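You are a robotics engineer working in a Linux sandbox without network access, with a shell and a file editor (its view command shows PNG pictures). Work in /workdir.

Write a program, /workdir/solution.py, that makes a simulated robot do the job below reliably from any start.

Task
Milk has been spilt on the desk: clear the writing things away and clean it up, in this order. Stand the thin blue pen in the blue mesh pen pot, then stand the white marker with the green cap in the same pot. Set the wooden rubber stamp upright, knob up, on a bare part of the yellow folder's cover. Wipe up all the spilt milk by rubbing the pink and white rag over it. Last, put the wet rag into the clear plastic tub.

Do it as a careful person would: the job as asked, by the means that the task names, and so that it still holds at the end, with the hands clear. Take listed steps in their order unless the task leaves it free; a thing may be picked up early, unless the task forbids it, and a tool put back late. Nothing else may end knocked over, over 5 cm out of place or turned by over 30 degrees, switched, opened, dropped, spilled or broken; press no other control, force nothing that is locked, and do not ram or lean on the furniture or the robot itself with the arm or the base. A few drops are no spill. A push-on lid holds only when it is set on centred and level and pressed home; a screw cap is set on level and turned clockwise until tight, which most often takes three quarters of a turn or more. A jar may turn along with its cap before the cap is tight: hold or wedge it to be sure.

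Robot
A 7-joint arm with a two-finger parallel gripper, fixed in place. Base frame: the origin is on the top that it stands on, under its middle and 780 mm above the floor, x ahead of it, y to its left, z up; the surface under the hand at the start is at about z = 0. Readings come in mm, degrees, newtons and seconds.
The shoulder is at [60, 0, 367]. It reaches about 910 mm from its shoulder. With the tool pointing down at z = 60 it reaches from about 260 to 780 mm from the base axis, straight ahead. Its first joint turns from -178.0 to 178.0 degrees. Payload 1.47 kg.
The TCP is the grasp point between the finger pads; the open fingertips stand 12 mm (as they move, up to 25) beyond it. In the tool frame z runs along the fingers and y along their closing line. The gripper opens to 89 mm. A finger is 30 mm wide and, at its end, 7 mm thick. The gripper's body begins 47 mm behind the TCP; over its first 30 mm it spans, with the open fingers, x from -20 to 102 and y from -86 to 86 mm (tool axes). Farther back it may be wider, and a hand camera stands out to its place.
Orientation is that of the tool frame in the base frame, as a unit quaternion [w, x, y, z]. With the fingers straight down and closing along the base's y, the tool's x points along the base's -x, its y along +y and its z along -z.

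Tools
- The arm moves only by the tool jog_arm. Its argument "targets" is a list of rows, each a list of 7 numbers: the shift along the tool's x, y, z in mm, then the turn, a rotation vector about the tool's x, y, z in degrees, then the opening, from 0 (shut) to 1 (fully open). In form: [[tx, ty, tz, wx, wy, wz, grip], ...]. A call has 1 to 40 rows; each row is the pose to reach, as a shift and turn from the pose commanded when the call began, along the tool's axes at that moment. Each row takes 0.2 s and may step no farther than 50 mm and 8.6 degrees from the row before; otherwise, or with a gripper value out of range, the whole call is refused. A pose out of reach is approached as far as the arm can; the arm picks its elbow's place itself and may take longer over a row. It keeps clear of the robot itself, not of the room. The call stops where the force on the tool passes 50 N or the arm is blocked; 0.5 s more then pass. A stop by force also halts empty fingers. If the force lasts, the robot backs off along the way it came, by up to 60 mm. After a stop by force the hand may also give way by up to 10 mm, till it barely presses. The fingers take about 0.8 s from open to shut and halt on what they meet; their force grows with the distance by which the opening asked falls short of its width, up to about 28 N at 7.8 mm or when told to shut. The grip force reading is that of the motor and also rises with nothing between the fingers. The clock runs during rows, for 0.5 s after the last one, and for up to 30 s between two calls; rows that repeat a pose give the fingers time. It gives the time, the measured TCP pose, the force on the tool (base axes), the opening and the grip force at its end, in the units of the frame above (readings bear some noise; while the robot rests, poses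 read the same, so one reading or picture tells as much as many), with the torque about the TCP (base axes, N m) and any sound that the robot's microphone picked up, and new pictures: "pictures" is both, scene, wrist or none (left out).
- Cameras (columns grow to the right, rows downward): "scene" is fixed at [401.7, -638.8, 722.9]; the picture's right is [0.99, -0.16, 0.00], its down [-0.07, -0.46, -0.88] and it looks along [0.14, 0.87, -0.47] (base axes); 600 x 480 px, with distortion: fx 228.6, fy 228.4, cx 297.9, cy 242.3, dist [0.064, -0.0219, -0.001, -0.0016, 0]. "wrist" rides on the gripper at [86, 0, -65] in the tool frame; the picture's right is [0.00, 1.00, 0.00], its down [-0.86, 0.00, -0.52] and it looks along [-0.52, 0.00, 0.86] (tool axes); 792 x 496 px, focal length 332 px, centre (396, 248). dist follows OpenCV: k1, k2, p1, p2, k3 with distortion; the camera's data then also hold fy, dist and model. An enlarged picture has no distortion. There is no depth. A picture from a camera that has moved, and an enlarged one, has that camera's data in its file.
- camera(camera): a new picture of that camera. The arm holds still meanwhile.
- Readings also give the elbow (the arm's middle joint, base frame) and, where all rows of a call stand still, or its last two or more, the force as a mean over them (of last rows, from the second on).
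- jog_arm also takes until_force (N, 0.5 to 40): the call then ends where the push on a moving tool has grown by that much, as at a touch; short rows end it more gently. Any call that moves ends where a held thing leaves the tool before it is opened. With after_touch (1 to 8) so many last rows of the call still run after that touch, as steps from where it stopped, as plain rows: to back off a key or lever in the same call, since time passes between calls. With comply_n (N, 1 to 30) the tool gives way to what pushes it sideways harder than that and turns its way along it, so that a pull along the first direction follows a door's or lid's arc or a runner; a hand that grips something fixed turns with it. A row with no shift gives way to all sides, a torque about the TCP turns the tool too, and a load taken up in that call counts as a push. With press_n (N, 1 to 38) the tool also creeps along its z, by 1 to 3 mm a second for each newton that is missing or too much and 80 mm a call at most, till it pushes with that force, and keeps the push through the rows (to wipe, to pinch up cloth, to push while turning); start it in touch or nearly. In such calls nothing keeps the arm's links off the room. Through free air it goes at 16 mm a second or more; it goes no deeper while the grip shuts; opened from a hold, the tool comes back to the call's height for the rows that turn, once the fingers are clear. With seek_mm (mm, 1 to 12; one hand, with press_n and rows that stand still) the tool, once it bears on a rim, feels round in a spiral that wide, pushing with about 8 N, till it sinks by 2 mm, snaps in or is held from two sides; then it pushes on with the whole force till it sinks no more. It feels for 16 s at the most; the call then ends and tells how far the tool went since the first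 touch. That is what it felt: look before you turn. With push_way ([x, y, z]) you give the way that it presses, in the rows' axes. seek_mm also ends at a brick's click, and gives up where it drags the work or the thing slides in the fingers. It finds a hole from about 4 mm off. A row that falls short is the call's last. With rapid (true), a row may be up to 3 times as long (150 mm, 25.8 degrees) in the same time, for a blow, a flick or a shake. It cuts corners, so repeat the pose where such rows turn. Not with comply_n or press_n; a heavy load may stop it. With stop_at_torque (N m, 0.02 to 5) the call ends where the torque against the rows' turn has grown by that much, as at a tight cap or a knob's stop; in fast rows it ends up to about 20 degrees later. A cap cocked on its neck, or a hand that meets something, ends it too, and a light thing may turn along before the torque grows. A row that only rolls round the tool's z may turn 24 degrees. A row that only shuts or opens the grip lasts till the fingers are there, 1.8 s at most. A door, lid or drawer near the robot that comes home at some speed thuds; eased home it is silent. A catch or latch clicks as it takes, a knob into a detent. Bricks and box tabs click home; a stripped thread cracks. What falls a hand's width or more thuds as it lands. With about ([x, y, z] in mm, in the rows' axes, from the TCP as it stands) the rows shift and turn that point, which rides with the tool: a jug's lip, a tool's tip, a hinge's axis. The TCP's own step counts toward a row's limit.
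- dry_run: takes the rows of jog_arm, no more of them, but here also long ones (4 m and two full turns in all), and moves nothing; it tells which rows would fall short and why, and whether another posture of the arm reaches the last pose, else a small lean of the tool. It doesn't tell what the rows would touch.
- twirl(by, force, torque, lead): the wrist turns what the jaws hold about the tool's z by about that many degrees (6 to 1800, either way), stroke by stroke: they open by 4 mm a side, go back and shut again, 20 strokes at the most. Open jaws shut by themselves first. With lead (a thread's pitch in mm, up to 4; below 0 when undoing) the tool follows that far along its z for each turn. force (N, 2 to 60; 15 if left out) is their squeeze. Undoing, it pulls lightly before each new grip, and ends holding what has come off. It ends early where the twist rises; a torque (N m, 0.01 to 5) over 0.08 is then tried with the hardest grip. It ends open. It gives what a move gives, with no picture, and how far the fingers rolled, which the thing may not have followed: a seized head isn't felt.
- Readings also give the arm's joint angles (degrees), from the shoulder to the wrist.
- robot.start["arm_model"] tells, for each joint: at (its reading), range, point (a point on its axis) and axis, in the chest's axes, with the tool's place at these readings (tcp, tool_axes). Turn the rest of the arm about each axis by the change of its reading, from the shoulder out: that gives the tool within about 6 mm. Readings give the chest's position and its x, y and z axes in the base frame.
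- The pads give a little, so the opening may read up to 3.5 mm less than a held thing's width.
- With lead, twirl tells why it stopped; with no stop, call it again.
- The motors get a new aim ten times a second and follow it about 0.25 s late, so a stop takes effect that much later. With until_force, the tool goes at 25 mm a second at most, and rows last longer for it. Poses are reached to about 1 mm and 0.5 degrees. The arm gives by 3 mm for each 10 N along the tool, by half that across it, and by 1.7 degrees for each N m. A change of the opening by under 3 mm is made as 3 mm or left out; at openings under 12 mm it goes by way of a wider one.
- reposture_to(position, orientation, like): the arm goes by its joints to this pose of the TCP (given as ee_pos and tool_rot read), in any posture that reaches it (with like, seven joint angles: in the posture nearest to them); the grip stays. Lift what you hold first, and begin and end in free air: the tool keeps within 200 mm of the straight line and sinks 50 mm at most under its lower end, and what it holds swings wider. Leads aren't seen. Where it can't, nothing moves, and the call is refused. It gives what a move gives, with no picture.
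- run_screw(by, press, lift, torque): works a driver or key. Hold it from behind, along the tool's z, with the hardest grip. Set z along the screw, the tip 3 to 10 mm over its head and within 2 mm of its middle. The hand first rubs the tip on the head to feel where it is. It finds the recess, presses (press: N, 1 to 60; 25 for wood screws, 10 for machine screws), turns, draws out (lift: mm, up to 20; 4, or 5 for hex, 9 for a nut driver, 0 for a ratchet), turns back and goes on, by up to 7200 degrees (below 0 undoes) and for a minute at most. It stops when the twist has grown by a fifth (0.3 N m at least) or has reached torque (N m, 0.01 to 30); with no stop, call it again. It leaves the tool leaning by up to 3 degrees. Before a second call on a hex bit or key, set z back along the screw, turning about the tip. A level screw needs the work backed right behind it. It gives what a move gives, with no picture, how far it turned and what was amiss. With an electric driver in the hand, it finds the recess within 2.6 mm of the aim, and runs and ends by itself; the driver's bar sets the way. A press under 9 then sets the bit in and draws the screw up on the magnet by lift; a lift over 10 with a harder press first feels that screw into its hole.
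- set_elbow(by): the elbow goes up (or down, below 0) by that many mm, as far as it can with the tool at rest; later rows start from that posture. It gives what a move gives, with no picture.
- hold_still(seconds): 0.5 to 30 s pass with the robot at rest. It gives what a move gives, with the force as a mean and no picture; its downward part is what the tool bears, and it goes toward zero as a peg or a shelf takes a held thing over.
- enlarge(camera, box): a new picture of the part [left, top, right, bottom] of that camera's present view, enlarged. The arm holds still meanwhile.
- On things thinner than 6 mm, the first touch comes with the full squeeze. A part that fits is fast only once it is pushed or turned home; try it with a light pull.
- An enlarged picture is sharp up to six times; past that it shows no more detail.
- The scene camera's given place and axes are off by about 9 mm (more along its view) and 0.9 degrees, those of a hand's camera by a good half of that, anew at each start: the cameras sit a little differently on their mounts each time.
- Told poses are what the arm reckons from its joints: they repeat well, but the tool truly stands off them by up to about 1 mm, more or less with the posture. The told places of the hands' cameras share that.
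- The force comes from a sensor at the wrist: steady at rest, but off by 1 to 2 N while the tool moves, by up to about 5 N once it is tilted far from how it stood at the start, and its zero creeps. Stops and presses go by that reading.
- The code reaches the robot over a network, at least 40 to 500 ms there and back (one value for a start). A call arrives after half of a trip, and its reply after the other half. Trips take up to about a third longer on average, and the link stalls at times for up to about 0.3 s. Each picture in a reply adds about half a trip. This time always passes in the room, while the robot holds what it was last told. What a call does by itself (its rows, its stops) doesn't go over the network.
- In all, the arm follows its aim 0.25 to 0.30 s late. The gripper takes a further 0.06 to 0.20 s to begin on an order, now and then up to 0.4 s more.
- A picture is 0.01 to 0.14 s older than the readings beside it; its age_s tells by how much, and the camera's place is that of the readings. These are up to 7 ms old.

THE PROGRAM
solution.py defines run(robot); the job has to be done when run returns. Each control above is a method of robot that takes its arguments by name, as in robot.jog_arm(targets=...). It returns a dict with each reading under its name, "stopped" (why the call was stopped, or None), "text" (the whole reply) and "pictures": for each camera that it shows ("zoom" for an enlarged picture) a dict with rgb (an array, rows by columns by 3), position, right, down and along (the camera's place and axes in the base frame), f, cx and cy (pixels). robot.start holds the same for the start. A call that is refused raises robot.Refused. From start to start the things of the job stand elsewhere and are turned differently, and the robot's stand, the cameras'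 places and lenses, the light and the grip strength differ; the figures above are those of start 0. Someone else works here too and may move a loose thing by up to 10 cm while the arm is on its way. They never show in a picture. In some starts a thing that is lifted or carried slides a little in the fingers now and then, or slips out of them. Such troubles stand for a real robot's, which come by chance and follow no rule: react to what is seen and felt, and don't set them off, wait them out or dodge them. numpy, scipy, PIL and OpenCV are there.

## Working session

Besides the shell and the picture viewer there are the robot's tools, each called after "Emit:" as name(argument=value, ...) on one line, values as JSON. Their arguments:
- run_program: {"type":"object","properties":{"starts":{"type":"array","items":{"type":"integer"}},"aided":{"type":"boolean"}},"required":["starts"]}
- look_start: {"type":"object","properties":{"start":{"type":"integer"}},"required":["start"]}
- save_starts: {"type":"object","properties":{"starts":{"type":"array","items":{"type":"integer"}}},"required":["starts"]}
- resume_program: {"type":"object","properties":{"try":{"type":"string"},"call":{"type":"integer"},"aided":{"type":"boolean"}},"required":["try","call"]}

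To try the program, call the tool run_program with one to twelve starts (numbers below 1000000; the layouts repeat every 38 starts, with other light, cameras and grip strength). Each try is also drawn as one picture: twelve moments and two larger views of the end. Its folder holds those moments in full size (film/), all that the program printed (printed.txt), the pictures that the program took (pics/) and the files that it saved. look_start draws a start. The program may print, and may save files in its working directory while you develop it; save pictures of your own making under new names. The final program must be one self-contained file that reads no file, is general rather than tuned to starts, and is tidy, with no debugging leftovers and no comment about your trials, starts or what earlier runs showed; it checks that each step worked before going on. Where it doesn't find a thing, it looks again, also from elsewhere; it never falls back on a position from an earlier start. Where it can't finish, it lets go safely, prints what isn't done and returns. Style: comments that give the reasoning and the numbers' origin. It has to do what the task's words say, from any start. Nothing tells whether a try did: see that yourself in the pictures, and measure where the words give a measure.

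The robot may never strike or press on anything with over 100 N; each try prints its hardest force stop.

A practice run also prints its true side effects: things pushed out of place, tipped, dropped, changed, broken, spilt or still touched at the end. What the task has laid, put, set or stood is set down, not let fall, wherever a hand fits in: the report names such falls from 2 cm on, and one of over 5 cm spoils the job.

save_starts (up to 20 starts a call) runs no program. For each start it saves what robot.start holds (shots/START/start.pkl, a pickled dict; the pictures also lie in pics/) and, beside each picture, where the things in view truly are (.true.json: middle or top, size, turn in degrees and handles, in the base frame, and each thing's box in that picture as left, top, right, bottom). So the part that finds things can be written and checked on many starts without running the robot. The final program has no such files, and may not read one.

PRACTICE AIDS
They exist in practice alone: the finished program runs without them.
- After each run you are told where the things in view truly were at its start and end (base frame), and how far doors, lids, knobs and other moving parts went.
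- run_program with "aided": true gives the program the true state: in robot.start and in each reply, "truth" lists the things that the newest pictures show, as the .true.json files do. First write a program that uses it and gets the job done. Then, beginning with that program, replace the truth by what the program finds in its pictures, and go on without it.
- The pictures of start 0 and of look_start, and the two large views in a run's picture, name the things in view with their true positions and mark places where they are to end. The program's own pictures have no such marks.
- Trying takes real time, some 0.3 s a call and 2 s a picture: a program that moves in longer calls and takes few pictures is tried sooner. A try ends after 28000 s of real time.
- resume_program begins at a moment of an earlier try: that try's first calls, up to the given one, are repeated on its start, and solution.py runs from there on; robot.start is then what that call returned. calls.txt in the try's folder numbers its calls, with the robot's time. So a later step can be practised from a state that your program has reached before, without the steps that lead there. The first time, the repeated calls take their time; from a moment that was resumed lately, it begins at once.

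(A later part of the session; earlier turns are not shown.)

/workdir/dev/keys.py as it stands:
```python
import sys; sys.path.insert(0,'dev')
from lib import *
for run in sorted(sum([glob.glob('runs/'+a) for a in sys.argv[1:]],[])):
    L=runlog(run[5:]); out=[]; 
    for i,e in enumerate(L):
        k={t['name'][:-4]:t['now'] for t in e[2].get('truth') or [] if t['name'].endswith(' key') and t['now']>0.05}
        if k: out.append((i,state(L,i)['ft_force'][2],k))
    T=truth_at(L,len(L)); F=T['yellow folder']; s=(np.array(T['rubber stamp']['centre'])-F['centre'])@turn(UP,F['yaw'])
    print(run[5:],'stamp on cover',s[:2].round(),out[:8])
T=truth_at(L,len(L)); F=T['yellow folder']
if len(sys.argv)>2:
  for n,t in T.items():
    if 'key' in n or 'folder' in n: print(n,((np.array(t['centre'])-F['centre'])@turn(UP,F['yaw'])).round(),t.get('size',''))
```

Emit:
run_program(starts=[191,226,195,214,216,218,221,192], aided=true)

```text
start 191: the program ran to its end; ended at 436 s after 275 calls; force stops 0; side effects: none; picture: runs/020_start191/film.png
truly, at the start (base frame, mm): pen middle [776.0, -81.0, 5.0], turned -13.0 degrees; pen pot middle [451.0, -81.0, 49.0], turned -82.0 degrees; marker pen middle [575.0, 7.0, 9.0], turned -108.0 degrees; rubber stamp middle [248.0, -3.0, 39.0], turned -13.0 degrees; yellow folder middle [553.0, 370.0, 25.0], turned 6.0 degrees; pink rag middle [817.0, 219.0, 8.0], its own corners [[751.0, 137.0, 1.0], [873.0, 185.0, 1.0], [892.0, 296.0, 5.0], [740.0, 297.0, 1.0]], 46% lying open; clear tub middle [391.0, 68.0, 30.0], turned 84.0 degrees; video lead middle [446.0, 307.0, 4.0]; top paper sheet middle [485.0, 339.0, 26.0], its own corners [[399.0, 224.0, 14.0], [594.0, 244.0, 16.0], [572.0, 454.0, 37.0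], [377.0, 433.0, 35.0]], 100% lying open; bottom paper sheet middle [487.0, 338.0, 25.0], its own corners [[396.0, 226.0, 14.0], [592.0, 239.0, 15.0], [578.0, 450.0, 36.0], [382.0, 436.0, 35.0]], 100% lying open; middle paper sheet middle [485.0, 340.0, 26.0], its own corners [[402.0, 222.0, 14.0], [596.0, 248.0, 17.0], [567.0, 458.0, 37.0], [373.0, 431.0, 35.0]], 100% lying open; lower blue folder cover middle [562.0, 324.0, 16.0], turned to -0.0 degrees (shut 0.0, open 178.0); lower blue folder middle [563.0, 323.0, 14.0], turned 4.0 degrees; upper blue folder cover middle [555.0, 339.0, 21.0], turned to -0.0 degrees (shut 0.0, open 178.0); upper blue folder middle [556.0, 338.0, 19.0], turned 4.0 degrees
truly, at the end (base frame, mm): pen middle [436.0, -101.0, 73.0], turned 56.0 degrees; pen pot middle [451.0, -81.0, 49.0], turned -82.0 degrees; marker pen middle [452.0, -86.0, 65.0], turned -85.0 degrees; rubber stamp middle [659.0, 316.0, 62.0], turned -74.0 degrees; yellow folder middle [553.0, 370.0, 25.0], turned 6.0 degrees; pink rag middle [389.0, 64.0, 20.0], its own corners [[394.0, 91.0, 7.0], [362.0, 108.0, 5.0], [370.0, 39.0, 5.0], [385.0, 23.0, 7.0]], 19% lying open; clear tub middle [391.0, 68.0, 30.0], turned 84.0 degrees; near power lead middle [246.0, 236.0, 6.0]; near lead plug middle [267.0, 259.0, 20.0], turned 125.0 degrees; crumpled plastic bag middle [262.0, 246.0, 4.0], its own corners [[159.0, 159.0, 7.0], [348.0, 169.0, 0.0], [366.0, 330.0, 1.0], [166.0, 328.0, 0.0]], 80% lying open; video lead middle [446.0, 307.0, 4.0]; near lead connector middle [232.0, 304.0, 9.0], turned -84.0 degrees; near video lead plug middle [319.0, 337.0, 8.0], turned -98.0 degrees; top paper sheet middle [485.0, 339.0, 26.0], its own corners [[399.0, 224.0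, 14.0], [594.0, 244.0, 16.0], [572.0, 454.0, 37.0], [377.0, 433.0, 35.0]], 100% lying open; bottom paper sheet middle [487.0, 338.0, 25.0], its own corners [[396.0, 226.0, 14.0], [592.0, 239.0, 15.0], [578.0, 450.0, 36.0], [382.0, 436.0, 35.0]], 100% lying open; middle paper sheet middle [485.0, 340.0, 26.0], its own corners [[402.0, 222.0, 14.0], [596.0, 248.0, 17.0], [567.0, 457.0, 37.0], [373.0, 431.0, 35.0]], 100% lying open
truly, parts that move: lower blue folder cover turns from 0 (shut) to 178 (open) degrees: -0 at the start, -0 to -0 on the way, -0 at the end; upper blue folder cover turns from 0 (shut) to 178 (open) degrees: -0 at the start, -0 to -0 on the way, -0 at the end; computer power button slides from 0 (shut) to 2 (open) mm: -0 at the start, -0 to -0 on the way, -0 at the end; yellow folder cover turns from 0 (shut) to 178 (open) degrees: -0 at the start, -0 to -0 on the way, -0 at the end; right ctrl key slides from 0 (shut) to 3 (open) mm: -0 at the start, -0 to -0 on the way, 0 at the end; left key slides from 0 (shut) to 3 (open) mm: -0 at the start, -0 to -0 on the way, -0 at the end; down key slides from 0 (shut) to 3 (open) mm: -0 at the start, -0 to -0 on the way, -0 at the end; right monitor screen turns from 0 (shut) to 16 (open) degrees: -0 at the start, -0 to -0 on the way, -0 at the end
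Trying again: the pen isn't seen where it belongs
The job is done.

start 226: the program ran to its end; ended at 480 s after 261 calls; force stops 0; side effects: none; picture: runs/020_start226/film.png
truly, at the start (base frame, mm): pen middle [650.0, -22.0, 5.0], turned -4.0 degrees; pen pot middle [530.0, -88.0, 49.0], turned -92.0 degrees; marker pen middle [613.0, 111.0, 9.0], turned 124.0 degrees; rubber stamp middle [389.0, -37.0, 39.0], turned 173.0 degrees; yellow folder middle [553.0, 370.0, 25.0], turned 6.0 degrees; pink rag middle [817.0, 219.0, 8.0], its own corners [[751.0, 137.0, 1.0], [873.0, 185.0, 1.0], [892.0, 296.0, 5.0], [740.0, 297.0, 1.0]], 46% lying open; clear tub middle [478.0, 90.0, 30.0], turned 175.0 degrees; computer case middle [275.0, 544.0, 145.0], turned -5.0 degrees; near lead plug middle [267.0, 259.0, 20.0], turned 125.0 degrees; small bubble wrap scrap middle [205.0, 315.0, 18.0], its own corners [[190.0, 261.0, 10.0], [258.0, 296.0, 29.0], [219.0, 368.0, 7.0], [152.0, 331.0, 3.0]], 95% lying open; near lead connector middle [232.0, 304.0, 9.0], turned -84.0 degrees; near video lead plug middle [319.0, 337.0, 8.0], turned -98.0 degrees; crumpled plastic bag middle [262.0, 246.0, 4.0], its own corners [[159.0, 159.0, 7.0], [348.0, 169.0, 0.0], [366.0, 330.0, 1.0], [166.0, 328.0, 0.0]], 80% lying open; near power lead middle [246.0, 236.0, 6.0]; far lead connector middle [351.0, 349.0, 9.0], turned -92.0 degrees; far power lead middle [304.0, 420.0, 6.0]
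truly, at the end (base frame, mm): pen middle [532.0, -63.0, 72.0], turned -65.0 degrees; pen pot middle [530.0, -88.0, 49.0], turned -92.0 degrees; marker pen middle [531.0, -101.0, 72.0], turned -175.0 degrees; rubber stamp middle [665.0, 318.0, 62.0], turned 164.0 degrees; yellow folder middle [553.0, 370.0, 25.0], turned 6.0 degrees; pink rag middle [473.0, 92.0, 21.0], its own corners [[467.0, 94.0, 7.0], [448.0, 82.0, 5.0], [505.0, 52.0, 5.0], [527.0, 104.0, 9.0]], 18% lying open; clear tub middle [478.0, 90.0, 30.0], turned 175.0 degrees; video lead middle [446.0, 307.0, 4.0]; near lead plug middle [267.0, 259.0, 20.0], turned 125.0 degrees; crumpled plastic bag middle [262.0, 246.0, 4.0], its own corners [[159.0, 159.0, 7.0], [348.0, 169.0, 0.0], [366.0, 330.0, 1.0], [166.0, 328.0, 0.0]], 80% lying open; bottom paper sheet middle [487.0, 337.0, 25.0], its own corners [[396.0, 226.0, 14.0], [592.0, 239.0, 15.0], [578.0, 449.0, 36.0], [382.0, 436.0, 35.0]], 100% lying open; top paper sheet middle [486.0, 339.0, 26.0], its own corners [[399.0, 224.0, 14.0], [594.0, 244.0, 16.0], [572.0, 454.0, 37.0], [377.0, 433.0, 36.0]], 100% lying open; near power lead middle [246.0, 236.0, 6.0]; middle paper sheet middle [485.0, 340.0, 26.0], its own corners [[402.0, 222.0, 14.0], [596.0, 248.0, 17.0], [567.0, 458.0, 37.0], [373.0, 431.0, 35.0]], 100% lying open; lower blue folder cover middle [562.0, 324.0, 16.0], turned to -0.0 degrees (shut 0.0, open 178.0); lower blue folder middle [563.0, 323.0, 14.0], turned 4.0 degrees
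truly, parts that move: computer power button slides from 0 (shut) to 2 (open) mm: -0 at the start, -0 to -0 on the way, -0 at the end; lower blue folder cover turns from 0 (shut) to 178 (open) degrees: -0 at the start, -0 to -0 on the way, -0 at the end; upper blue folder cover turns from 0 (shut) to 178 (open) degrees: -0 at the start, -0 to -0 on the way, -0 at the end; yellow folder cover turns from 0 (shut) to 178 (open) degrees: -0 at the start, -0 to -0 on the way, -0 at the end; left key slides from 0 (shut) to 3 (open) mm: -0 at the start, -0 to -0 on the way, -0 at the end; down key slides from 0 (shut) to 3 (open) mm: -0 at the start, -0 to -0 on the way, -0 at the end; right ctrl key slides from 0 (shut) to 3 (open) mm: -0 at the start, -0 to 0.8 on the way, 0 at the end; right shift key slides from 0 (shut) to 3 (open) mm: -0 at the start, -0 to -0 on the way, -0 at the end
The job is done.

start 195: the program ran to its end; ended at 365 s after 236 calls; force stops 0; side effects: none; picture: runs/020_start195/film.png
truly, at the start (base frame, mm): pen middle [599.0, 2.0, 5.0], turned -173.0 degrees; pen pot middle [443.0, -87.0, 49.0], turned 39.0 degrees; marker pen middle [633.0, 115.0, 9.0], turned 179.0 degrees; rubber stamp middle [172.0, -59.0, 39.0], turned 11.0 degrees; yellow folder middle [553.0, 370.0, 25.0], turned 6.0 degrees; pink rag middle [817.0, 219.0, 8.0], its own corners [[751.0, 137.0, 1.0], [873.0, 185.0, 1.0], [892.0, 296.0, 5.0], [740.0, 297.0, 1.0]], 46% lying open; clear tub middle [403.0, 74.0, 30.0], turned 99.0 degrees
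truly, at the end (base frame, mm): pen middle [461.0, -76.0, 71.0], turned -122.0 degrees; pen pot middle [443.0, -87.0, 49.0], turned 39.0 degrees; marker pen middle [432.0, -98.0, 69.0], turned -84.0 degrees; rubber stamp middle [672.0, 323.0, 62.0], turned -173.0 degrees; yellow folder middle [553.0, 370.0, 25.0], turned 6.0 degrees; pink rag middle [408.0, 80.0, 20.0], its own corners [[385.0, 119.0, 5.0], [383.0, 119.0, 5.0], [409.0, 57.0, 5.0], [400.0, 41.0, 12.0]], 17% lying open; clear tub middle [403.0, 74.0, 30.0], turned 99.0 degrees; near power lead middle [246.0, 236.0, 6.0]; near lead plug middle [267.0, 259.0, 20.0], turned 125.0 degrees; crumpled plastic bag middle [262.0, 246.0, 4.0], its own corners [[159.0, 159.0, 7.0], [348.0, 169.0, 0.0], [366.0, 330.0, 1.0], [166.0, 328.0, 0.0]], 80% lying open; video lead middle [446.0, 307.0, 4.0]; near lead connector middle [232.0, 304.0, 9.0], turned -84.0 degrees; near video lead plug middle [319.0, 337.0, 8.0], turned -98.0 degrees; top paper sheet middle [486.0, 339.0, 26.0], its own corners [[399.0, 224.0, 14.0], [594.0, 244.0, 16.0], [572.0, 454.0, 37.0], [377.0, 433.0, 36.0]], 100% lying open; bottom paper sheet middle [487.0, 338.0, 25.0], its own corners [[397.0, 226.0, 14.0], [592.0, 239.0, 15.0], [578.0, 450.0, 36.0], [382.0, 436.0, 35.0]], 100% lying open; middle paper sheet middle [485.0, 340.0, 26.0], its own corners [[402.0, 222.0, 14.0], [596.0, 248.0, 17.0], [567.0, 457.0, 37.0], [373.0, 431.0, 35.0]], 100% lying open
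truly, parts that move: computer power button slides from 0 (shut) to 2 (open) mm: -0 at the start, -0 to -0 on the way, -0 at the end; lower blue folder cover turns from 0 (shut) to 178 (open) degrees: -0 at the start, -0 to -0 on the way, -0 at the end; upper blue folder cover turns from 0 (shut) to 178 (open) degrees: -0 at the start, -0 to -0 on the way, -0 at the end; yellow folder cover turns from 0 (shut) to 178 (open) degrees: -0 at the start, -0 to -0 on the way, -0 at the end; down key slides from 0 (shut) to 3 (open) mm: -0 at the start, -0 to -0 on the way, -0 at the end; up key slides from 0 (shut) to 3 (open) mm: -0 at the start, -0 to -0 on the way, -0 at the end; left key slides from 0 (shut) to 3 (open) mm: -0 at the start, -0 to -0 on the way, -0 at the end; right monitor screen turns from 0 (shut) to 16 (open) degrees: -0 at the start, -0 to -0 on the way, -0 at the end
The job is done.

start 214: the program ran to its end; ended at 473 s after 316 calls; force stops 0; side effects: none; picture: runs/020_start214/film.png
truly, at the start (base frame, mm): pen middle [827.0, -62.0, 5.0], turned -30.0 degrees; pen pot middle [526.0, -84.0, 49.0], turned 28.0 degrees; marker pen middle [698.0, 37.0, 9.0], turned 62.0 degrees; rubber stamp middle [340.0, -50.0, 39.0], turned 23.0 degrees; yellow folder middle [603.0, 370.0, 25.0], turned 6.0 degrees; pink rag middle [867.0, 219.0, 8.0], its own corners [[801.0, 137.0, 1.0], [923.0, 185.0, 1.0], [942.0, 296.0, 5.0], [790.0, 297.0, 1.0]], 46% lying open; clear tub middle [302.0, 61.0, 30.0], turned -87.0 degrees
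truly, at the end (base frame, mm): pen middle [529.0, -99.0, 66.0], turned 81.0 degrees; pen pot middle [526.0, -84.0, 49.0], turned 28.0 degrees; marker pen middle [518.0, -88.0, 65.0], turned -104.0 degrees; rubber stamp middle [708.0, 322.0, 62.0], turned 7.0 degrees; yellow folder middle [603.0, 370.0, 25.0], turned 6.0 degrees; pink rag middle [284.0, 56.0, 21.0], its own corners [[242.0, 18.0, 6.0], [316.0, 16.0, 6.0], [268.0, 57.0, 5.0], [242.0, 88.0, 5.0]], 16% lying open; clear tub middle [302.0, 61.0, 30.0], turned -86.0 degrees; near power lead middle [296.0, 236.0, 6.0]; near lead plug middle [317.0, 259.0, 20.0], turned 125.0 degrees; crumpled plastic bag middle [312.0, 246.0, 4.0], its own corners [[209.0, 159.0, 7.0], [398.0, 169.0, 0.0], [416.0, 330.0, 1.0], [216.0, 328.0, 0.0]], 80% lying open; near lead connector middle [282.0, 304.0, 9.0], turned -84.0 degrees; small bubble wrap scrap middle [255.0, 315.0, 18.0], its own corners [[240.0, 261.0, 10.0], [308.0, 296.0, 29.0], [269.0, 368.0, 7.0], [202.0, 331.0, 3.0]], 95% lying open; near video lead plug middle [369.0, 337.0, 8.0], turned -98.0 degrees; video lead middle [496.0, 307.0, 4.0]; far lead connector middle [401.0, 349.0, 9.0], turned -92.0 degrees; top paper sheet middle [536.0, 339.0, 26.0], its own corners [[449.0, 224.0, 14.0], [644.0, 244.0, 16.0], [622.0, 454.0, 37.0], [427.0, 433.0, 36.0]], 100% lying open
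truly, parts that move: computer power button slides from 0 (shut) to 2 (open) mm: -0 at the start, -0 to -0 on the way, -0 at the end; lower blue folder cover turns from 0 (shut) to 178 (open) degrees: -0 at the start, -0 to -0 on the way, -0 at the end; upper blue folder cover turns from 0 (shut) to 178 (open) degrees: -0 at the start, -0 to -0 on the way, -0 at the end; yellow folder cover turns from 0 (shut) to 178 (open) degrees: -0 at the start, -0 to -0 on the way, -0 at the end; left key slides from 0 (shut) to 3 (open) mm: -0 at the start, -0 to -0 on the way, -0 at the end; down key slides from 0 (shut) to 3 (open) mm: -0 at the start, -0 to -0 on the way, -0 at the end; right key slides from 0 (shut) to 3 (open) mm: -0 at the start, -0 to -0 on the way, -0 at the end; number pad zero key slides from 0 (shut) to 3 (open) mm: -0 at the start, -0 to -0 on the way, -0 at the end
Trying again: the arm was stopped: stopped in row 8: the held thing left the tool; the commanded pose is now the measured one
Trying again: the arm was stopped: stopped in row 4: the held thing left the tool; the commanded pose is now the measured one
The job is done.

start 216: the program ran to its end; ended at 365 s after 244 calls; force stops 0; side effects: none; picture: runs/020_start216/film.png
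truly, at the start (base frame, mm): pen middle [646.0, -43.0, 5.0], turned -105.0 degrees; pen pot middle [500.0, -88.0, 49.0], turned 136.0 degrees; marker pen middle [557.0, 101.0, 9.0], turned -90.0 degrees; rubber stamp middle [220.0, -38.0, 39.0], turned -39.0 degrees; yellow folder middle [553.0, 370.0, 25.0], turned 6.0 degrees; pink rag middle [817.0, 219.0, 8.0], its own corners [[751.0, 137.0, 1.0], [873.0, 185.0, 1.0], [892.0, 296.0, 5.0], [740.0, 297.0, 1.0]], 46% lying open; clear tub middle [450.0, 70.0, 30.0], turned 0.0 degrees; computer case middle [275.0, 544.0, 145.0], turned -5.0 degrees; top paper sheet middle [485.0, 339.0, 26.0], its own corners [[399.0, 224.0, 14.0], [594.0, 244.0, 16.0], [572.0, 454.0, 37.0], [377.0, 433.0, 35.0]], 100% lying open; middle paper sheet middle [485.0, 340.0, 26.0], its own corners [[402.0, 222.0, 14.0], [596.0, 248.0, 17.0], [567.0, 458.0, 37.0], [373.0, 431.0, 35.0]], 100% lying open; near video lead plug middle [319.0, 337.0, 8.0], turned -98.0 degrees; bottom paper sheet middle [487.0, 338.0, 25.0], its own corners [[396.0, 226.0, 14.0], [592.0, 239.0, 15.0], [578.0, 450.0, 36.0], [382.0, 436.0, 35.0]], 100% lying open; near lead plug middle [267.0, 259.0, 20.0], turned 125.0 degrees; far lead connector middle [351.0, 349.0, 9.0], turned -92.0 degrees; video lead middle [446.0, 307.0, 4.0]; crumpled plastic bag middle [262.0, 246.0, 4.0], its own corners [[159.0, 159.0, 7.0], [348.0, 169.0, 0.0], [366.0, 330.0, 1.0], [166.0, 328.0, 0.0]], 80% lying open
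truly, at the end (base frame, mm): pen middle [481.0, -71.0, 73.0], turned -36.0 degrees; pen pot middle [500.0, -88.0, 49.0], turned 136.0 degrees; marker pen middle [489.0, -90.0, 68.0], turned -178.0 degrees; rubber stamp middle [663.0, 316.0, 62.0], turned 102.0 degrees; yellow folder middle [553.0, 370.0, 25.0], turned 6.0 degrees; pink rag middle [448.0, 74.0, 21.0], its own corners [[422.0, 79.0, 13.0], [410.0, 70.0, 5.0], [458.0, 65.0, 5.0], [466.0, 84.0, 12.0]], 16% lying open; clear tub middle [450.0, 70.0, 30.0], turned 0.0 degrees; near power lead middle [246.0, 236.0, 6.0]; near lead plug middle [267.0, 259.0, 20.0], turned 125.0 degrees; crumpled plastic bag middle [262.0, 246.0, 4.0], its own corners [[159.0, 159.0, 7.0], [348.0, 169.0, 0.0], [366.0, 330.0, 1.0], [166.0, 328.0, 0.0]], 80% lying open; video lead middle [446.0, 307.0, 4.0]; near lead connector middle [232.0, 304.0, 9.0], turned -84.0 degrees; near video lead plug middle [319.0, 337.0, 8.0], turned -98.0 degrees; top paper sheet middle [485.0, 339.0, 26.0], its own corners [[399.0, 224.0, 14.0], [594.0, 244.0, 16.0], [572.0, 454.0, 37.0], [377.0, 433.0, 36.0]], 100% lying open; bottom paper sheet middle [487.0, 338.0, 25.0], its own corners [[396.0, 226.0, 14.0], [592.0, 239.0, 15.0], [578.0, 449.0, 36.0], [382.0, 436.0, 35.0]], 100% lying open; middle paper sheet middle [484.0, 340.0, 26.0], its own corners [[402.0, 222.0, 14.0], [596.0, 249.0, 17.0], [567.0, 458.0, 37.0], [373.0, 431.0, 35.0]], 100% lying open
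truly, parts that move: computer power button slides from 0 (shut) to 2 (open) mm: -0 at the start, -0 to -0 on the way, -0 at the end; lower blue folder cover turns from 0 (shut) to 178 (open) degrees: -0 at the start, -0 to -0 on the way, -0 at the end; upper blue folder cover turns from 0 (shut) to 178 (open) degrees: -0 at the start, -0 to -0 on the way, -0 at the end; yellow folder cover turns from 0 (shut) to 178 (open) degrees: -0 at the start, -0 to -0 on the way, -0 at the end; down key slides from 0 (shut) to 3 (open) mm: -0 at the start, -0 to -0 on the way, -0 at the end; up key slides from 0 (shut) to 3 (open) mm: -0 at the start, -0 to -0 on the way, -0 at the end; left key slides from 0 (shut) to 3 (open) mm: -0 at the start, -0 to -0 on the way, -0 at the end; right monitor screen turns from 0 (shut) to 16 (open) degrees: -0 at the start, -0 to -0 on the way, -0 at the end
The job is done.

start 218: the program ran to its end; ended at 487 s after 302 calls; force stops 0; side effects: none; picture: runs/020_start218/film.png
truly, at the start (base frame, mm): pen middle [569.0, 435.0, 5.0], turned -153.0 degrees; pen pot middle [405.0, 432.0, 49.0], turned -59.0 degrees; marker pen middle [262.0, 453.0, 9.0], turned -143.0 degrees; rubber stamp middle [163.0, 158.0, 39.0], turned 51.0 degrees; yellow folder middle [129.0, 653.0, 25.0], turned 51.0 degrees; pink rag middle [423.0, 732.0, 8.0], its own corners [[434.0, 628.0, 1.0], [486.0, 748.0, 1.0], [421.0, 840.0, 5.0], [313.0, 733.0, 1.0]], 46% lying open; clear tub middle [281.0, 270.0, 30.0], turned -10.0 degrees
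truly, at the end (base frame, mm): pen middle [386.0, 418.0, 72.0], turned 27.0 degrees; pen pot middle [405.0, 432.0, 49.0], turned -59.0 degrees; marker pen middle [400.0, 433.0, 66.0], turned -176.0 degrees; rubber stamp middle [244.0, 684.0, 61.0], turned 11.0 degrees; yellow folder middle [129.0, 653.0, 25.0], turned 51.0 degrees; pink rag middle [282.0, 265.0, 21.0], its own corners [[327.0, 252.0, 5.0], [306.0, 266.0, 5.0], [235.0, 280.0, 5.0], [249.0, 269.0, 5.0]], 17% lying open; clear tub middle [281.0, 270.0, 30.0], turned -10.0 degrees; near power lead middle [7.0, 341.0, 6.0]; near lead plug middle [6.0, 372.0, 20.0], turned 170.0 degrees; crumpled plastic bag middle [11.0, 359.0, 4.0], its own corners [[0.0, 225.0, 7.0], [127.0, 365.0, 0.0], [26.0, 492.0, 1.0], [-114.0, 350.0, 0.0]], 80% lying open; video lead middle [98.0, 533.0, 4.0]; near lead connector middle [-51.0, 379.0, 9.0], turned -39.0 degrees; near video lead plug middle [-12.0, 464.0, 8.0], turned -53.0 degrees; top paper sheet middle [104.0, 583.0, 26.0], its own corners [[124.0, 440.0, 14.0], [248.0, 593.0, 16.0], [84.0, 725.0, 37.0], [-40.0, 573.0, 36.0]], 100% lying open; bottom paper sheet middle [106.0, 583.0, 25.0], its own corners [[121.0, 440.0, 14.0], [250.0, 588.0, 15.0], [91.0, 726.0, 36.0], [-38.0, 579.0, 35.0]], 100% lying open; middle paper sheet middle [102.0, 583.0, 26.0], its own corners [[127.0, 441.0, 14.0], [246.0, 597.0, 17.0], [78.0, 725.0, 37.0], [-41.0, 569.0, 35.0]], 100% lying open
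truly, parts that move: computer power button slides from 0 (shut) to 2 (open) mm: -0 at the start, -0 to -0 on the way, -0 at the end; lower blue folder cover turns from 0 (shut) to 178 (open) degrees: -0 at the start, -0 to -0 on the way, -0 at the end; upper blue folder cover turns from 0 (shut) to 178 (open) degrees: -0 at the start, -0 to -0 on the way, -0 at the end; yellow folder cover turns from 0 (shut) to 178 (open) degrees: -0 at the start, -0 to -0 on the way, -0 at the end; down key slides from 0 (shut) to 3 (open) mm: -0 at the start, -0 to -0 on the way, -0 at the end; left key slides from 0 (shut) to 3 (open) mm: -0 at the start, -0 to -0 on the way, -0 at the end; right key slides from 0 (shut) to 3 (open) mm: -0 at the start, -0 to -0 on the way, -0 at the end; number pad zero key slides from 0 (shut) to 3 (open) mm: -0 at the start, -0 to -0 on the way, -0 at the end
Trying again: there is no way to carry the marker
Trying again: the marker isn't in the fingers
The job is done.

start 221: the program ran to its end; ended at 615 s after 384 calls; force stops 0; side effects: none; picture: runs/020_start221/film.png
truly, at the start (base frame, mm): pen middle [441.0, -549.0, 5.0], turned 118.0 degrees; pen pot middle [284.0, -420.0, 49.0], turned -118.0 degrees; marker pen middle [462.0, -384.0, 9.0], turned 70.0 degrees; rubber stamp middle [185.0, -145.0, 39.0], turned -166.0 degrees; yellow folder middle [653.0, -129.0, 25.0], turned -39.0 degrees; pink rag middle [732.0, -423.0, 8.0], its own corners [[628.0, -434.0, 1.0], [748.0, -486.0, 1.0], [840.0, -421.0, 5.0], [733.0, -313.0, 1.0]], 46% lying open; clear tub middle [351.0, -271.0, 30.0], turned -125.0 degrees; computer power button middle [652.0, 62.0, 235.0], slid to -0.0 (shut 0.0, open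 2.0); top paper sheet middle [583.0, -104.0, 26.0], its own corners [[440.0, -124.0, 14.0], [593.0, -247.0, 16.0], [725.0, -83.0, 37.0], [573.0, 40.0, 35.0]], 100% lying open; bottom paper sheet middle [583.0, -106.0, 25.0], its own corners [[440.0, -121.0, 14.0], [588.0, -249.0, 15.0], [726.0, -90.0, 36.0], [579.0, 38.0, 35.0]], 100% lying open; middle paper sheet middle [583.0, -102.0, 26.0], its own corners [[441.0, -127.0, 14.0], [597.0, -246.0, 17.0], [725.0, -78.0, 37.0], [569.0, 41.0, 35.0]], 100% lying open; video lead middle [533.0, -98.0, 4.0]; near lead plug middle [372.0, -6.0, 20.0], turned 80.0 degrees; lower blue folder cover middle [627.0, -168.0, 16.0], turned to -0.0 degrees (shut 0.0, open 178.0); upper blue folder cover middle [633.0, -153.0, 21.0], turned to -0.0 degrees (shut 0.0, open 178.0); lower blue folder middle [626.0, -169.0, 14.0], turned -41.0 degrees
truly, at the end (base frame, mm): pen middle [266.0, -411.0, 70.0], turned 138.0 degrees; pen pot middle [284.0, -420.0, 49.0], turned -118.0 degrees; marker pen middle [283.0, -414.0, 65.0], turned 120.0 degrees; rubber stamp middle [693.0, -246.0, 62.0], turned 82.0 degrees; yellow folder middle [653.0, -129.0, 25.0], turned -39.0 degrees; pink rag middle [340.0, -274.0, 21.0], its own corners [[326.0, -267.0, 5.0], [331.0, -291.0, 5.0], [385.0, -280.0, 5.0], [307.0, -245.0, 6.0]], 15% lying open; clear tub middle [352.0, -272.0, 30.0], turned -125.0 degrees; near power lead middle [341.0, -7.0, 6.0]; near lead plug middle [372.0, -6.0, 20.0], turned 80.0 degrees; crumpled plastic bag middle [359.0, -11.0, 4.0], its own corners [[225.0, 0.0, 6.0], [365.0, -126.0, 0.0], [492.0, -26.0, 1.0], [350.0, 115.0, 0.0]], 80% lying open; video lead middle [533.0, -98.0, 4.0]; near lead connector middle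 [379.0, 51.0, 9.0], turned -129.0 degrees; near video lead plug middle [464.0, 12.0, 8.0], turned -143.0 degrees; top paper sheet middle [583.0, -104.0, 26.0], its own corners [[440.0, -124.0, 14.0], [593.0, -248.0, 16.0], [725.0, -84.0, 37.0], [573.0, 40.0, 36.0]], 100% lying open; bottom paper sheet middle [583.0, -106.0, 25.0], its own corners [[440.0, -121.0, 14.0], [588.0, -250.0, 15.0], [726.0, -91.0, 36.0], [579.0, 38.0, 35.0]], 100% lying open; middle paper sheet middle [583.0, -102.0, 26.0], its own corners [[441.0, -127.0, 14.0], [597.0, -246.0, 17.0], [725.0, -78.0, 37.0], [569.0, 41.0, 35.0]], 100% lying open
truly, parts that move: computer power button slides from 0 (shut) to 2 (open) mm: -0 at the start, -0 to -0 on the way, -0 at the end; lower blue folder cover turns from 0 (shut) to 178 (open) degrees: -0 at the start, -0 to -0 on the way, -0 at the end; upper blue folder cover turns from 0 (shut) to 178 (open) degrees: -0 at the start, -0 to -0 on the way, -0 at the end; yellow folder cover turns from 0 (shut) to 178 (open) degrees: -0 at the start, -0 to -0 on the way, -0 at the end; left key slides from 0 (shut) to 3 (open) mm: -0 at the start, -0 to -0 on the way, -0 at the end; down key slides from 0 (shut) to 3 (open) mm: -0 at the start, -0 to -0 on the way, -0 at the end; right key slides from 0 (shut) to 3 (open) mm: -0 at the start, -0 to -0 on the way, -0 at the end; number pad zero key slides from 0 (shut) to 3 (open) mm: -0 at the start, -0 to -0 on the way, -0 at the end
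Trying again: the pen isn't in the fingers
Trying again: the arm was stopped: stopped in row 4: the held thing left the tool; the commanded pose is now the measured one
Trying again: the arm was stopped: stopped in row 4: the held thing left the tool; the commanded pose is now the measured one
Trying again: the arm was stopped: stopped in row 8: the held thing left the tool; the commanded pose is now the measured one
The job is done.

start 192: the program ran to its end; ended at 466 s after 284 calls; force stops 0; side effects: none; picture: runs/020_start192/film.png
truly, at the start (base frame, mm): pen middle [634.0, -106.0, 5.0], turned -22.0 degrees; pen pot middle [580.0, 38.0, 49.0], turned 176.0 degrees; marker pen middle [665.0, 96.0, 9.0], turned 85.0 degrees; rubber stamp middle [162.0, 88.0, 39.0], turned 162.0 degrees; yellow folder middle [553.0, 370.0, 25.0], turned 6.0 degrees; pink rag middle [817.0, 219.0, 8.0], its own corners [[751.0, 137.0, 1.0], [873.0, 185.0, 1.0], [892.0, 296.0, 5.0], [740.0, 297.0, 1.0]], 46% lying open; clear tub middle [316.0, 43.0, 30.0], turned 1.0 degrees; computer case middle [275.0, 544.0, 145.0], turned -5.0 degrees; top paper sheet middle [485.0, 339.0, 26.0], its own corners [[399.0, 224.0, 14.0], [594.0, 244.0, 16.0], [572.0, 454.0, 37.0], [377.0, 433.0, 35.0]], 100% lying open; middle paper sheet middle [485.0, 340.0, 26.0], its own corners [[402.0, 222.0, 14.0], [596.0, 248.0, 17.0], [567.0, 458.0, 37.0], [373.0, 431.0, 35.0]], 100% lying open; bottom paper sheet middle [487.0, 338.0, 25.0], its own corners [[396.0, 226.0, 14.0], [592.0, 239.0, 15.0], [578.0, 450.0, 36.0], [382.0, 436.0, 35.0]], 100% lying open; far lead connector middle [351.0, 349.0, 9.0], turned -92.0 degrees; near video lead plug middle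 [319.0, 337.0, 8.0], turned -98.0 degrees; video lead middle [446.0, 307.0, 4.0]; far lead plug middle [325.0, 429.0, 20.0], turned 150.0 degrees; near lead plug middle [267.0, 259.0, 20.0], turned 125.0 degrees
truly, at the end (base frame, mm): pen middle [603.0, -31.0, 69.0], turned -98.0 degrees; pen pot middle [603.0, -14.0, 49.0], turned 178.0 degrees; marker pen middle [611.0, -19.0, 66.0], turned -81.0 degrees; rubber stamp middle [665.0, 323.0, 62.0], turned -50.0 degrees; yellow folder middle [553.0, 370.0, 25.0], turned 6.0 degrees; pink rag middle [318.0, 25.0, 25.0], its own corners [[341.0, -2.0, 7.0], [343.0, 39.0, 7.0], [295.0, 22.0, 5.0], [317.0, 37.0, 16.0]], 13% lying open; clear tub middle [316.0, 43.0, 30.0], turned 1.0 degrees; near power lead middle [246.0, 236.0, 6.0]; near lead plug middle [267.0, 259.0, 20.0], turned 125.0 degrees; crumpled plastic bag middle [262.0, 246.0, 4.0], its own corners [[159.0, 159.0, 7.0], [348.0, 169.0, 0.0], [366.0, 330.0, 1.0], [166.0, 328.0, 0.0]], 80% lying open; video lead middle [446.0, 307.0, 4.0]; near lead connector middle [232.0, 304.0, 9.0], turned -84.0 degrees; near video lead plug middle [319.0, 337.0, 8.0], turned -98.0 degrees; top paper sheet middle [486.0, 339.0, 26.0], its own corners [[399.0, 224.0, 14.0], [594.0, 244.0, 16.0], [572.0, 454.0, 37.0], [377.0, 433.0, 36.0]], 100% lying open; bottom paper sheet middle [487.0, 338.0, 25.0], its own corners [[396.0, 226.0, 14.0], [592.0, 239.0, 15.0], [578.0, 450.0, 36.0], [382.0, 436.0, 35.0]], 100% lying open; middle paper sheet middle [485.0, 340.0, 26.0], its own corners [[402.0, 222.0, 14.0], [596.0, 248.0, 17.0], [567.0, 457.0, 37.0], [373.0, 431.0, 35.0]], 100% lying open
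truly, parts that move: computer power button slides from 0 (shut) to 2 (open) mm: -0 at the start, -0 to -0 on the way, -0 at the end; lower blue folder cover turns from 0 (shut) to 178 (open) degrees: -0 at the start, -0 to -0 on the way, -0 at the end; upper blue folder cover turns from 0 (shut) to 178 (open) degrees: -0 at the start, -0 to -0 on the way, -0 at the end; yellow folder cover turns from 0 (shut) to 178 (open) degrees: -0 at the start, -0 to -0 on the way, -0 at the end; right ctrl key slides from 0 (shut) to 3 (open) mm: -0 at the start, -0 to -0 on the way, 0 at the end; left key slides from 0 (shut) to 3 (open) mm: -0 at the start, -0 to -0 on the way, -0 at the end; down key slides from 0 (shut) to 3 (open) mm: -0 at the start, -0 to -0 on the way, -0 at the end; right monitor screen turns from 0 (shut) to 16 (open) degrees: -0 at the start, -0 to -0 on the way, -0 at the end
Trying again: the fingers met something over the pen
The job is done.
```

```bash
cd /workdir; python3 dev/keys.py '020_*' | cut -c1-170; grep -c "== rub" runs/020_*/log.txt | tr '\n' ' '; echo; grep -l Traceback runs/020_*/log.txt; echo 218; awk '/== take marker/{f=1} f{print} /isn.t in the fingers/{if(f)exit}' runs/020_start218/log.txt | grep -v "camera\|enlarge\|fit \|hold_st" | cut -c1-170 | sed 's/  */ /g' | head -60
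```

```text
020_start191 stamp on cover [100. -65.] []
020_start192 stamp on cover [106. -58.] []
020_start195 stamp on cover [113. -59.] []
020_start214 stamp on cover [ 99. -59.] []
020_start216 stamp on cover [104. -65.] []
020_start218 stamp on cover [ 96. -70.] [(209, -0.3, {'right ctrl': 0.1}), (210, -0.4, {'right ctrl': 0.2}), (211, -0.4, {'right ctrl': 0.2})]
020_start221 stamp on cover [105. -66.] []
020_start226 stamp on cover [106. -63.] [(160, 0.7, {'right ctrl': 0.7}), (161, 0.5, {'right ctrl': 0.8}), (162, 0.5, {'right ctrl': 0.8})]
runs/020_start191/log.txt:1 runs/020_start192/log.txt:1 runs/020_start195/log.txt:1 runs/020_start214/log.txt:1 runs/020_start216/log.txt:1 runs/020_start218/log.txt:1 runs/020_start221/log.txt:1 runs/020_start226/log.txt:1 
218
== take marker 
== choose_grip marker 
 cost 1.3 opening 40 tilt 21 joints [ 54. 43. 38. 118. 103. -43. -68.]
 66 t121 jog_arm 1 [381.5 385.1 259.5] F[ 0.1 1. -0.5] w40.2 
 67 t124 repostu [222.1 425.7 84.8] F[ 0.1 0.3 -0.4] w40.2 
 70 t126 jog_arm 1 [223.3 425.4 85.2] F[ 0.4 0.5 -0.1] w40.2 
 72 t130 jog_arm 11 {'until_force': 5} [222.6 426.4 34.4] F[0.2 0.6 0. ] w40.2 
 73 t131 jog_arm 8 {'until_force': 3.5} [222.3 425.7 32. ] F[0.1 0.4 0.4] w40.2 stopped in row 4: the force on the tool changed by as much as was asked; the commanded 
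 75 t134 jog_arm 1 [222.3 425.8 32.1] F[0. 0.7 0.3] w19.9 
 76 dry_run 
 TRUTH marker pen [262.0, 454.0, 9.0] -> [262.0, 455.0, 64.0]
 77 t136 jog_arm 4 [222.4 426. 87.2] F[-0.1 0.4 -0.5] w19.9 
 grip marker [40.7 0. 39.5] z[0.94, 0.0, 0.34] [(0.51, 0.72), (0.45, 0.71)] truth [38.2 -2.1 38.5]
== put pot
 ? reposture_to REFUSED it found no way there; nothing moved
Trying again: there is no way to carry the marker
== recover 
 80 dry_run 
 TRUTH marker pen [262.0, 455.0, 64.0] -> [258.0, 454.0, 10.0]
 81 t140 jog_arm 12 [222.2 425.1 139.5] F[0.1 0.4 0.2] w0.0 stopped in row 4: the held thing left the tool; the commanded pose is now the measured one 
== survey marker
 82 t144 repostu [229. 477.2 462.2] F[-0.4 0.8 -0.6] w0.0 
 84 t146 repostu [351. 554.3 329.1] F[ 0.3 0.6 -0.1] w0.0 
 87 t151 repostu [521.6 337.4 295. ] F[-0.3 1.2 -1.1] w0.0 
 89 t155 repostu [260.1 405.7 311.7] F[ 0.1 0.6 -0.2] w0.0 
 92 t158 repostu [336.6 239.8 333.4] F[ 0. 0.9 -0.3] w0.0 
 94 t160 repostu [190. 319.9 333.3] F[ 0.1 0.7 -0.1] w0.0 
 97 t167 repostu [486.3 597.9 221.6] F[ 0. 0.4 -0.4] w0.0 
 99 t169 repostu [411.4 654.8 212.6] F[0. 0.4 0. ] w0.0 
 101 t172 repostu [414.3 557.9 180.1] F[ 0.2 0.5 -0.6] w0.0 
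 103 t177 repostu [395.6 681.2 195. ] F[-0.2 0.9 -0.9] w0.0 
 105 t179 repostu [343. 729.1 221.6] F[-0.4 0.8 -0.8] w0.0 
 milk [499.9 568.5 0. ] 9919 rag [424.6 732.6 0. ] 19300
== put pot
 107 t184 repostu [427.8 572.8 282.3] F[-0.3 1.2 -0.9] w0.0 
 108 t186 repostu [424.3 424.4 241.6] F[ 0. 1.6 -1.4] w0.0 
 109 dry_run 
Trying again: the marker isn't in the fingers
```

```bash
cd /workdir && grep -n "TRUTH pen pot\|MOVED\|Trying\|^== " runs/020_start192/log.txt | head -14 | cut -c1-150; awk '/== take pen/{f=1} f{print} /== survey/{if(f)exit}' runs/020_start192/log.txt | cut -c1-190 | sed 's/  */ /g' | head -30
```

```text
2:== survey 
29:== take pen 
30:== choose_grip pen 
34:      TRUTH pen pot [580.0, 38.0, 49.0] -> [603.0, -16.0, 49.0]
42:Trying again: the fingers met something over the pen
43:== recover 
47:== survey 
69:== take pen 
70:== choose_grip pen 
88:== put  pot
133:== take marker 
134:== choose_grip marker 
152:== put  pot
203:== take stamp 
== take pen 
== choose_grip pen 
 cost 0.8 opening 31.6 tilt 30 joints [ 1. 35. -0. 133. 37. -19. -16.]
 20 t40 jog_arm 1 [361.5 85.9 333.9] F[0.4 0.1 0.2] w31.5 
 21 t42 repostu [611. 29.9 223.3] F[0.2 0.2 0.4] w31.5 
 TRUTH pen pot [580.0, 38.0, 49.0] -> [603.0, -16.0, 49.0]
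 22 t44 repostu [585.6 -88.1 84.6] F[ 0.1 -0.9 1.7] w31.5 
 23 camera 
 24 enlarge 
 25 t46 jog_arm 1 [585.6 -86.9 84.8] F[ 1.2 -1.1 3.1] w31.5 
 26 t47 hold_st {'seconds': 0.5} [585.6 -86.8 84.8] F[ 1.1 -1. 3.2] w31.5 
 27 t49 jog_arm 11 {'until_force': 5} [585.5 -86.4 83.9] F[ 0.5 -0.2 0.8] w31.5 stopped in row 2: the force on the tool changed by as much as was asked; the commanded pos 
 28 t50 hold_st {'seconds': 0.5} [586. -86.9 84.2] F[ 0.5 -0.2 0.7] w31.5 
Trying again: the fingers met something over the pen
== recover 
 29 dry_run 
 30 t52 jog_arm 8 [585.4 -86.1 219.8] F[0.8 0.3 0.6] w31.5 
 31 t54 jog_arm 1 [585.7 -86.2 219.9] F[0.6 0.2 0.7] w88.5 
== survey 
```

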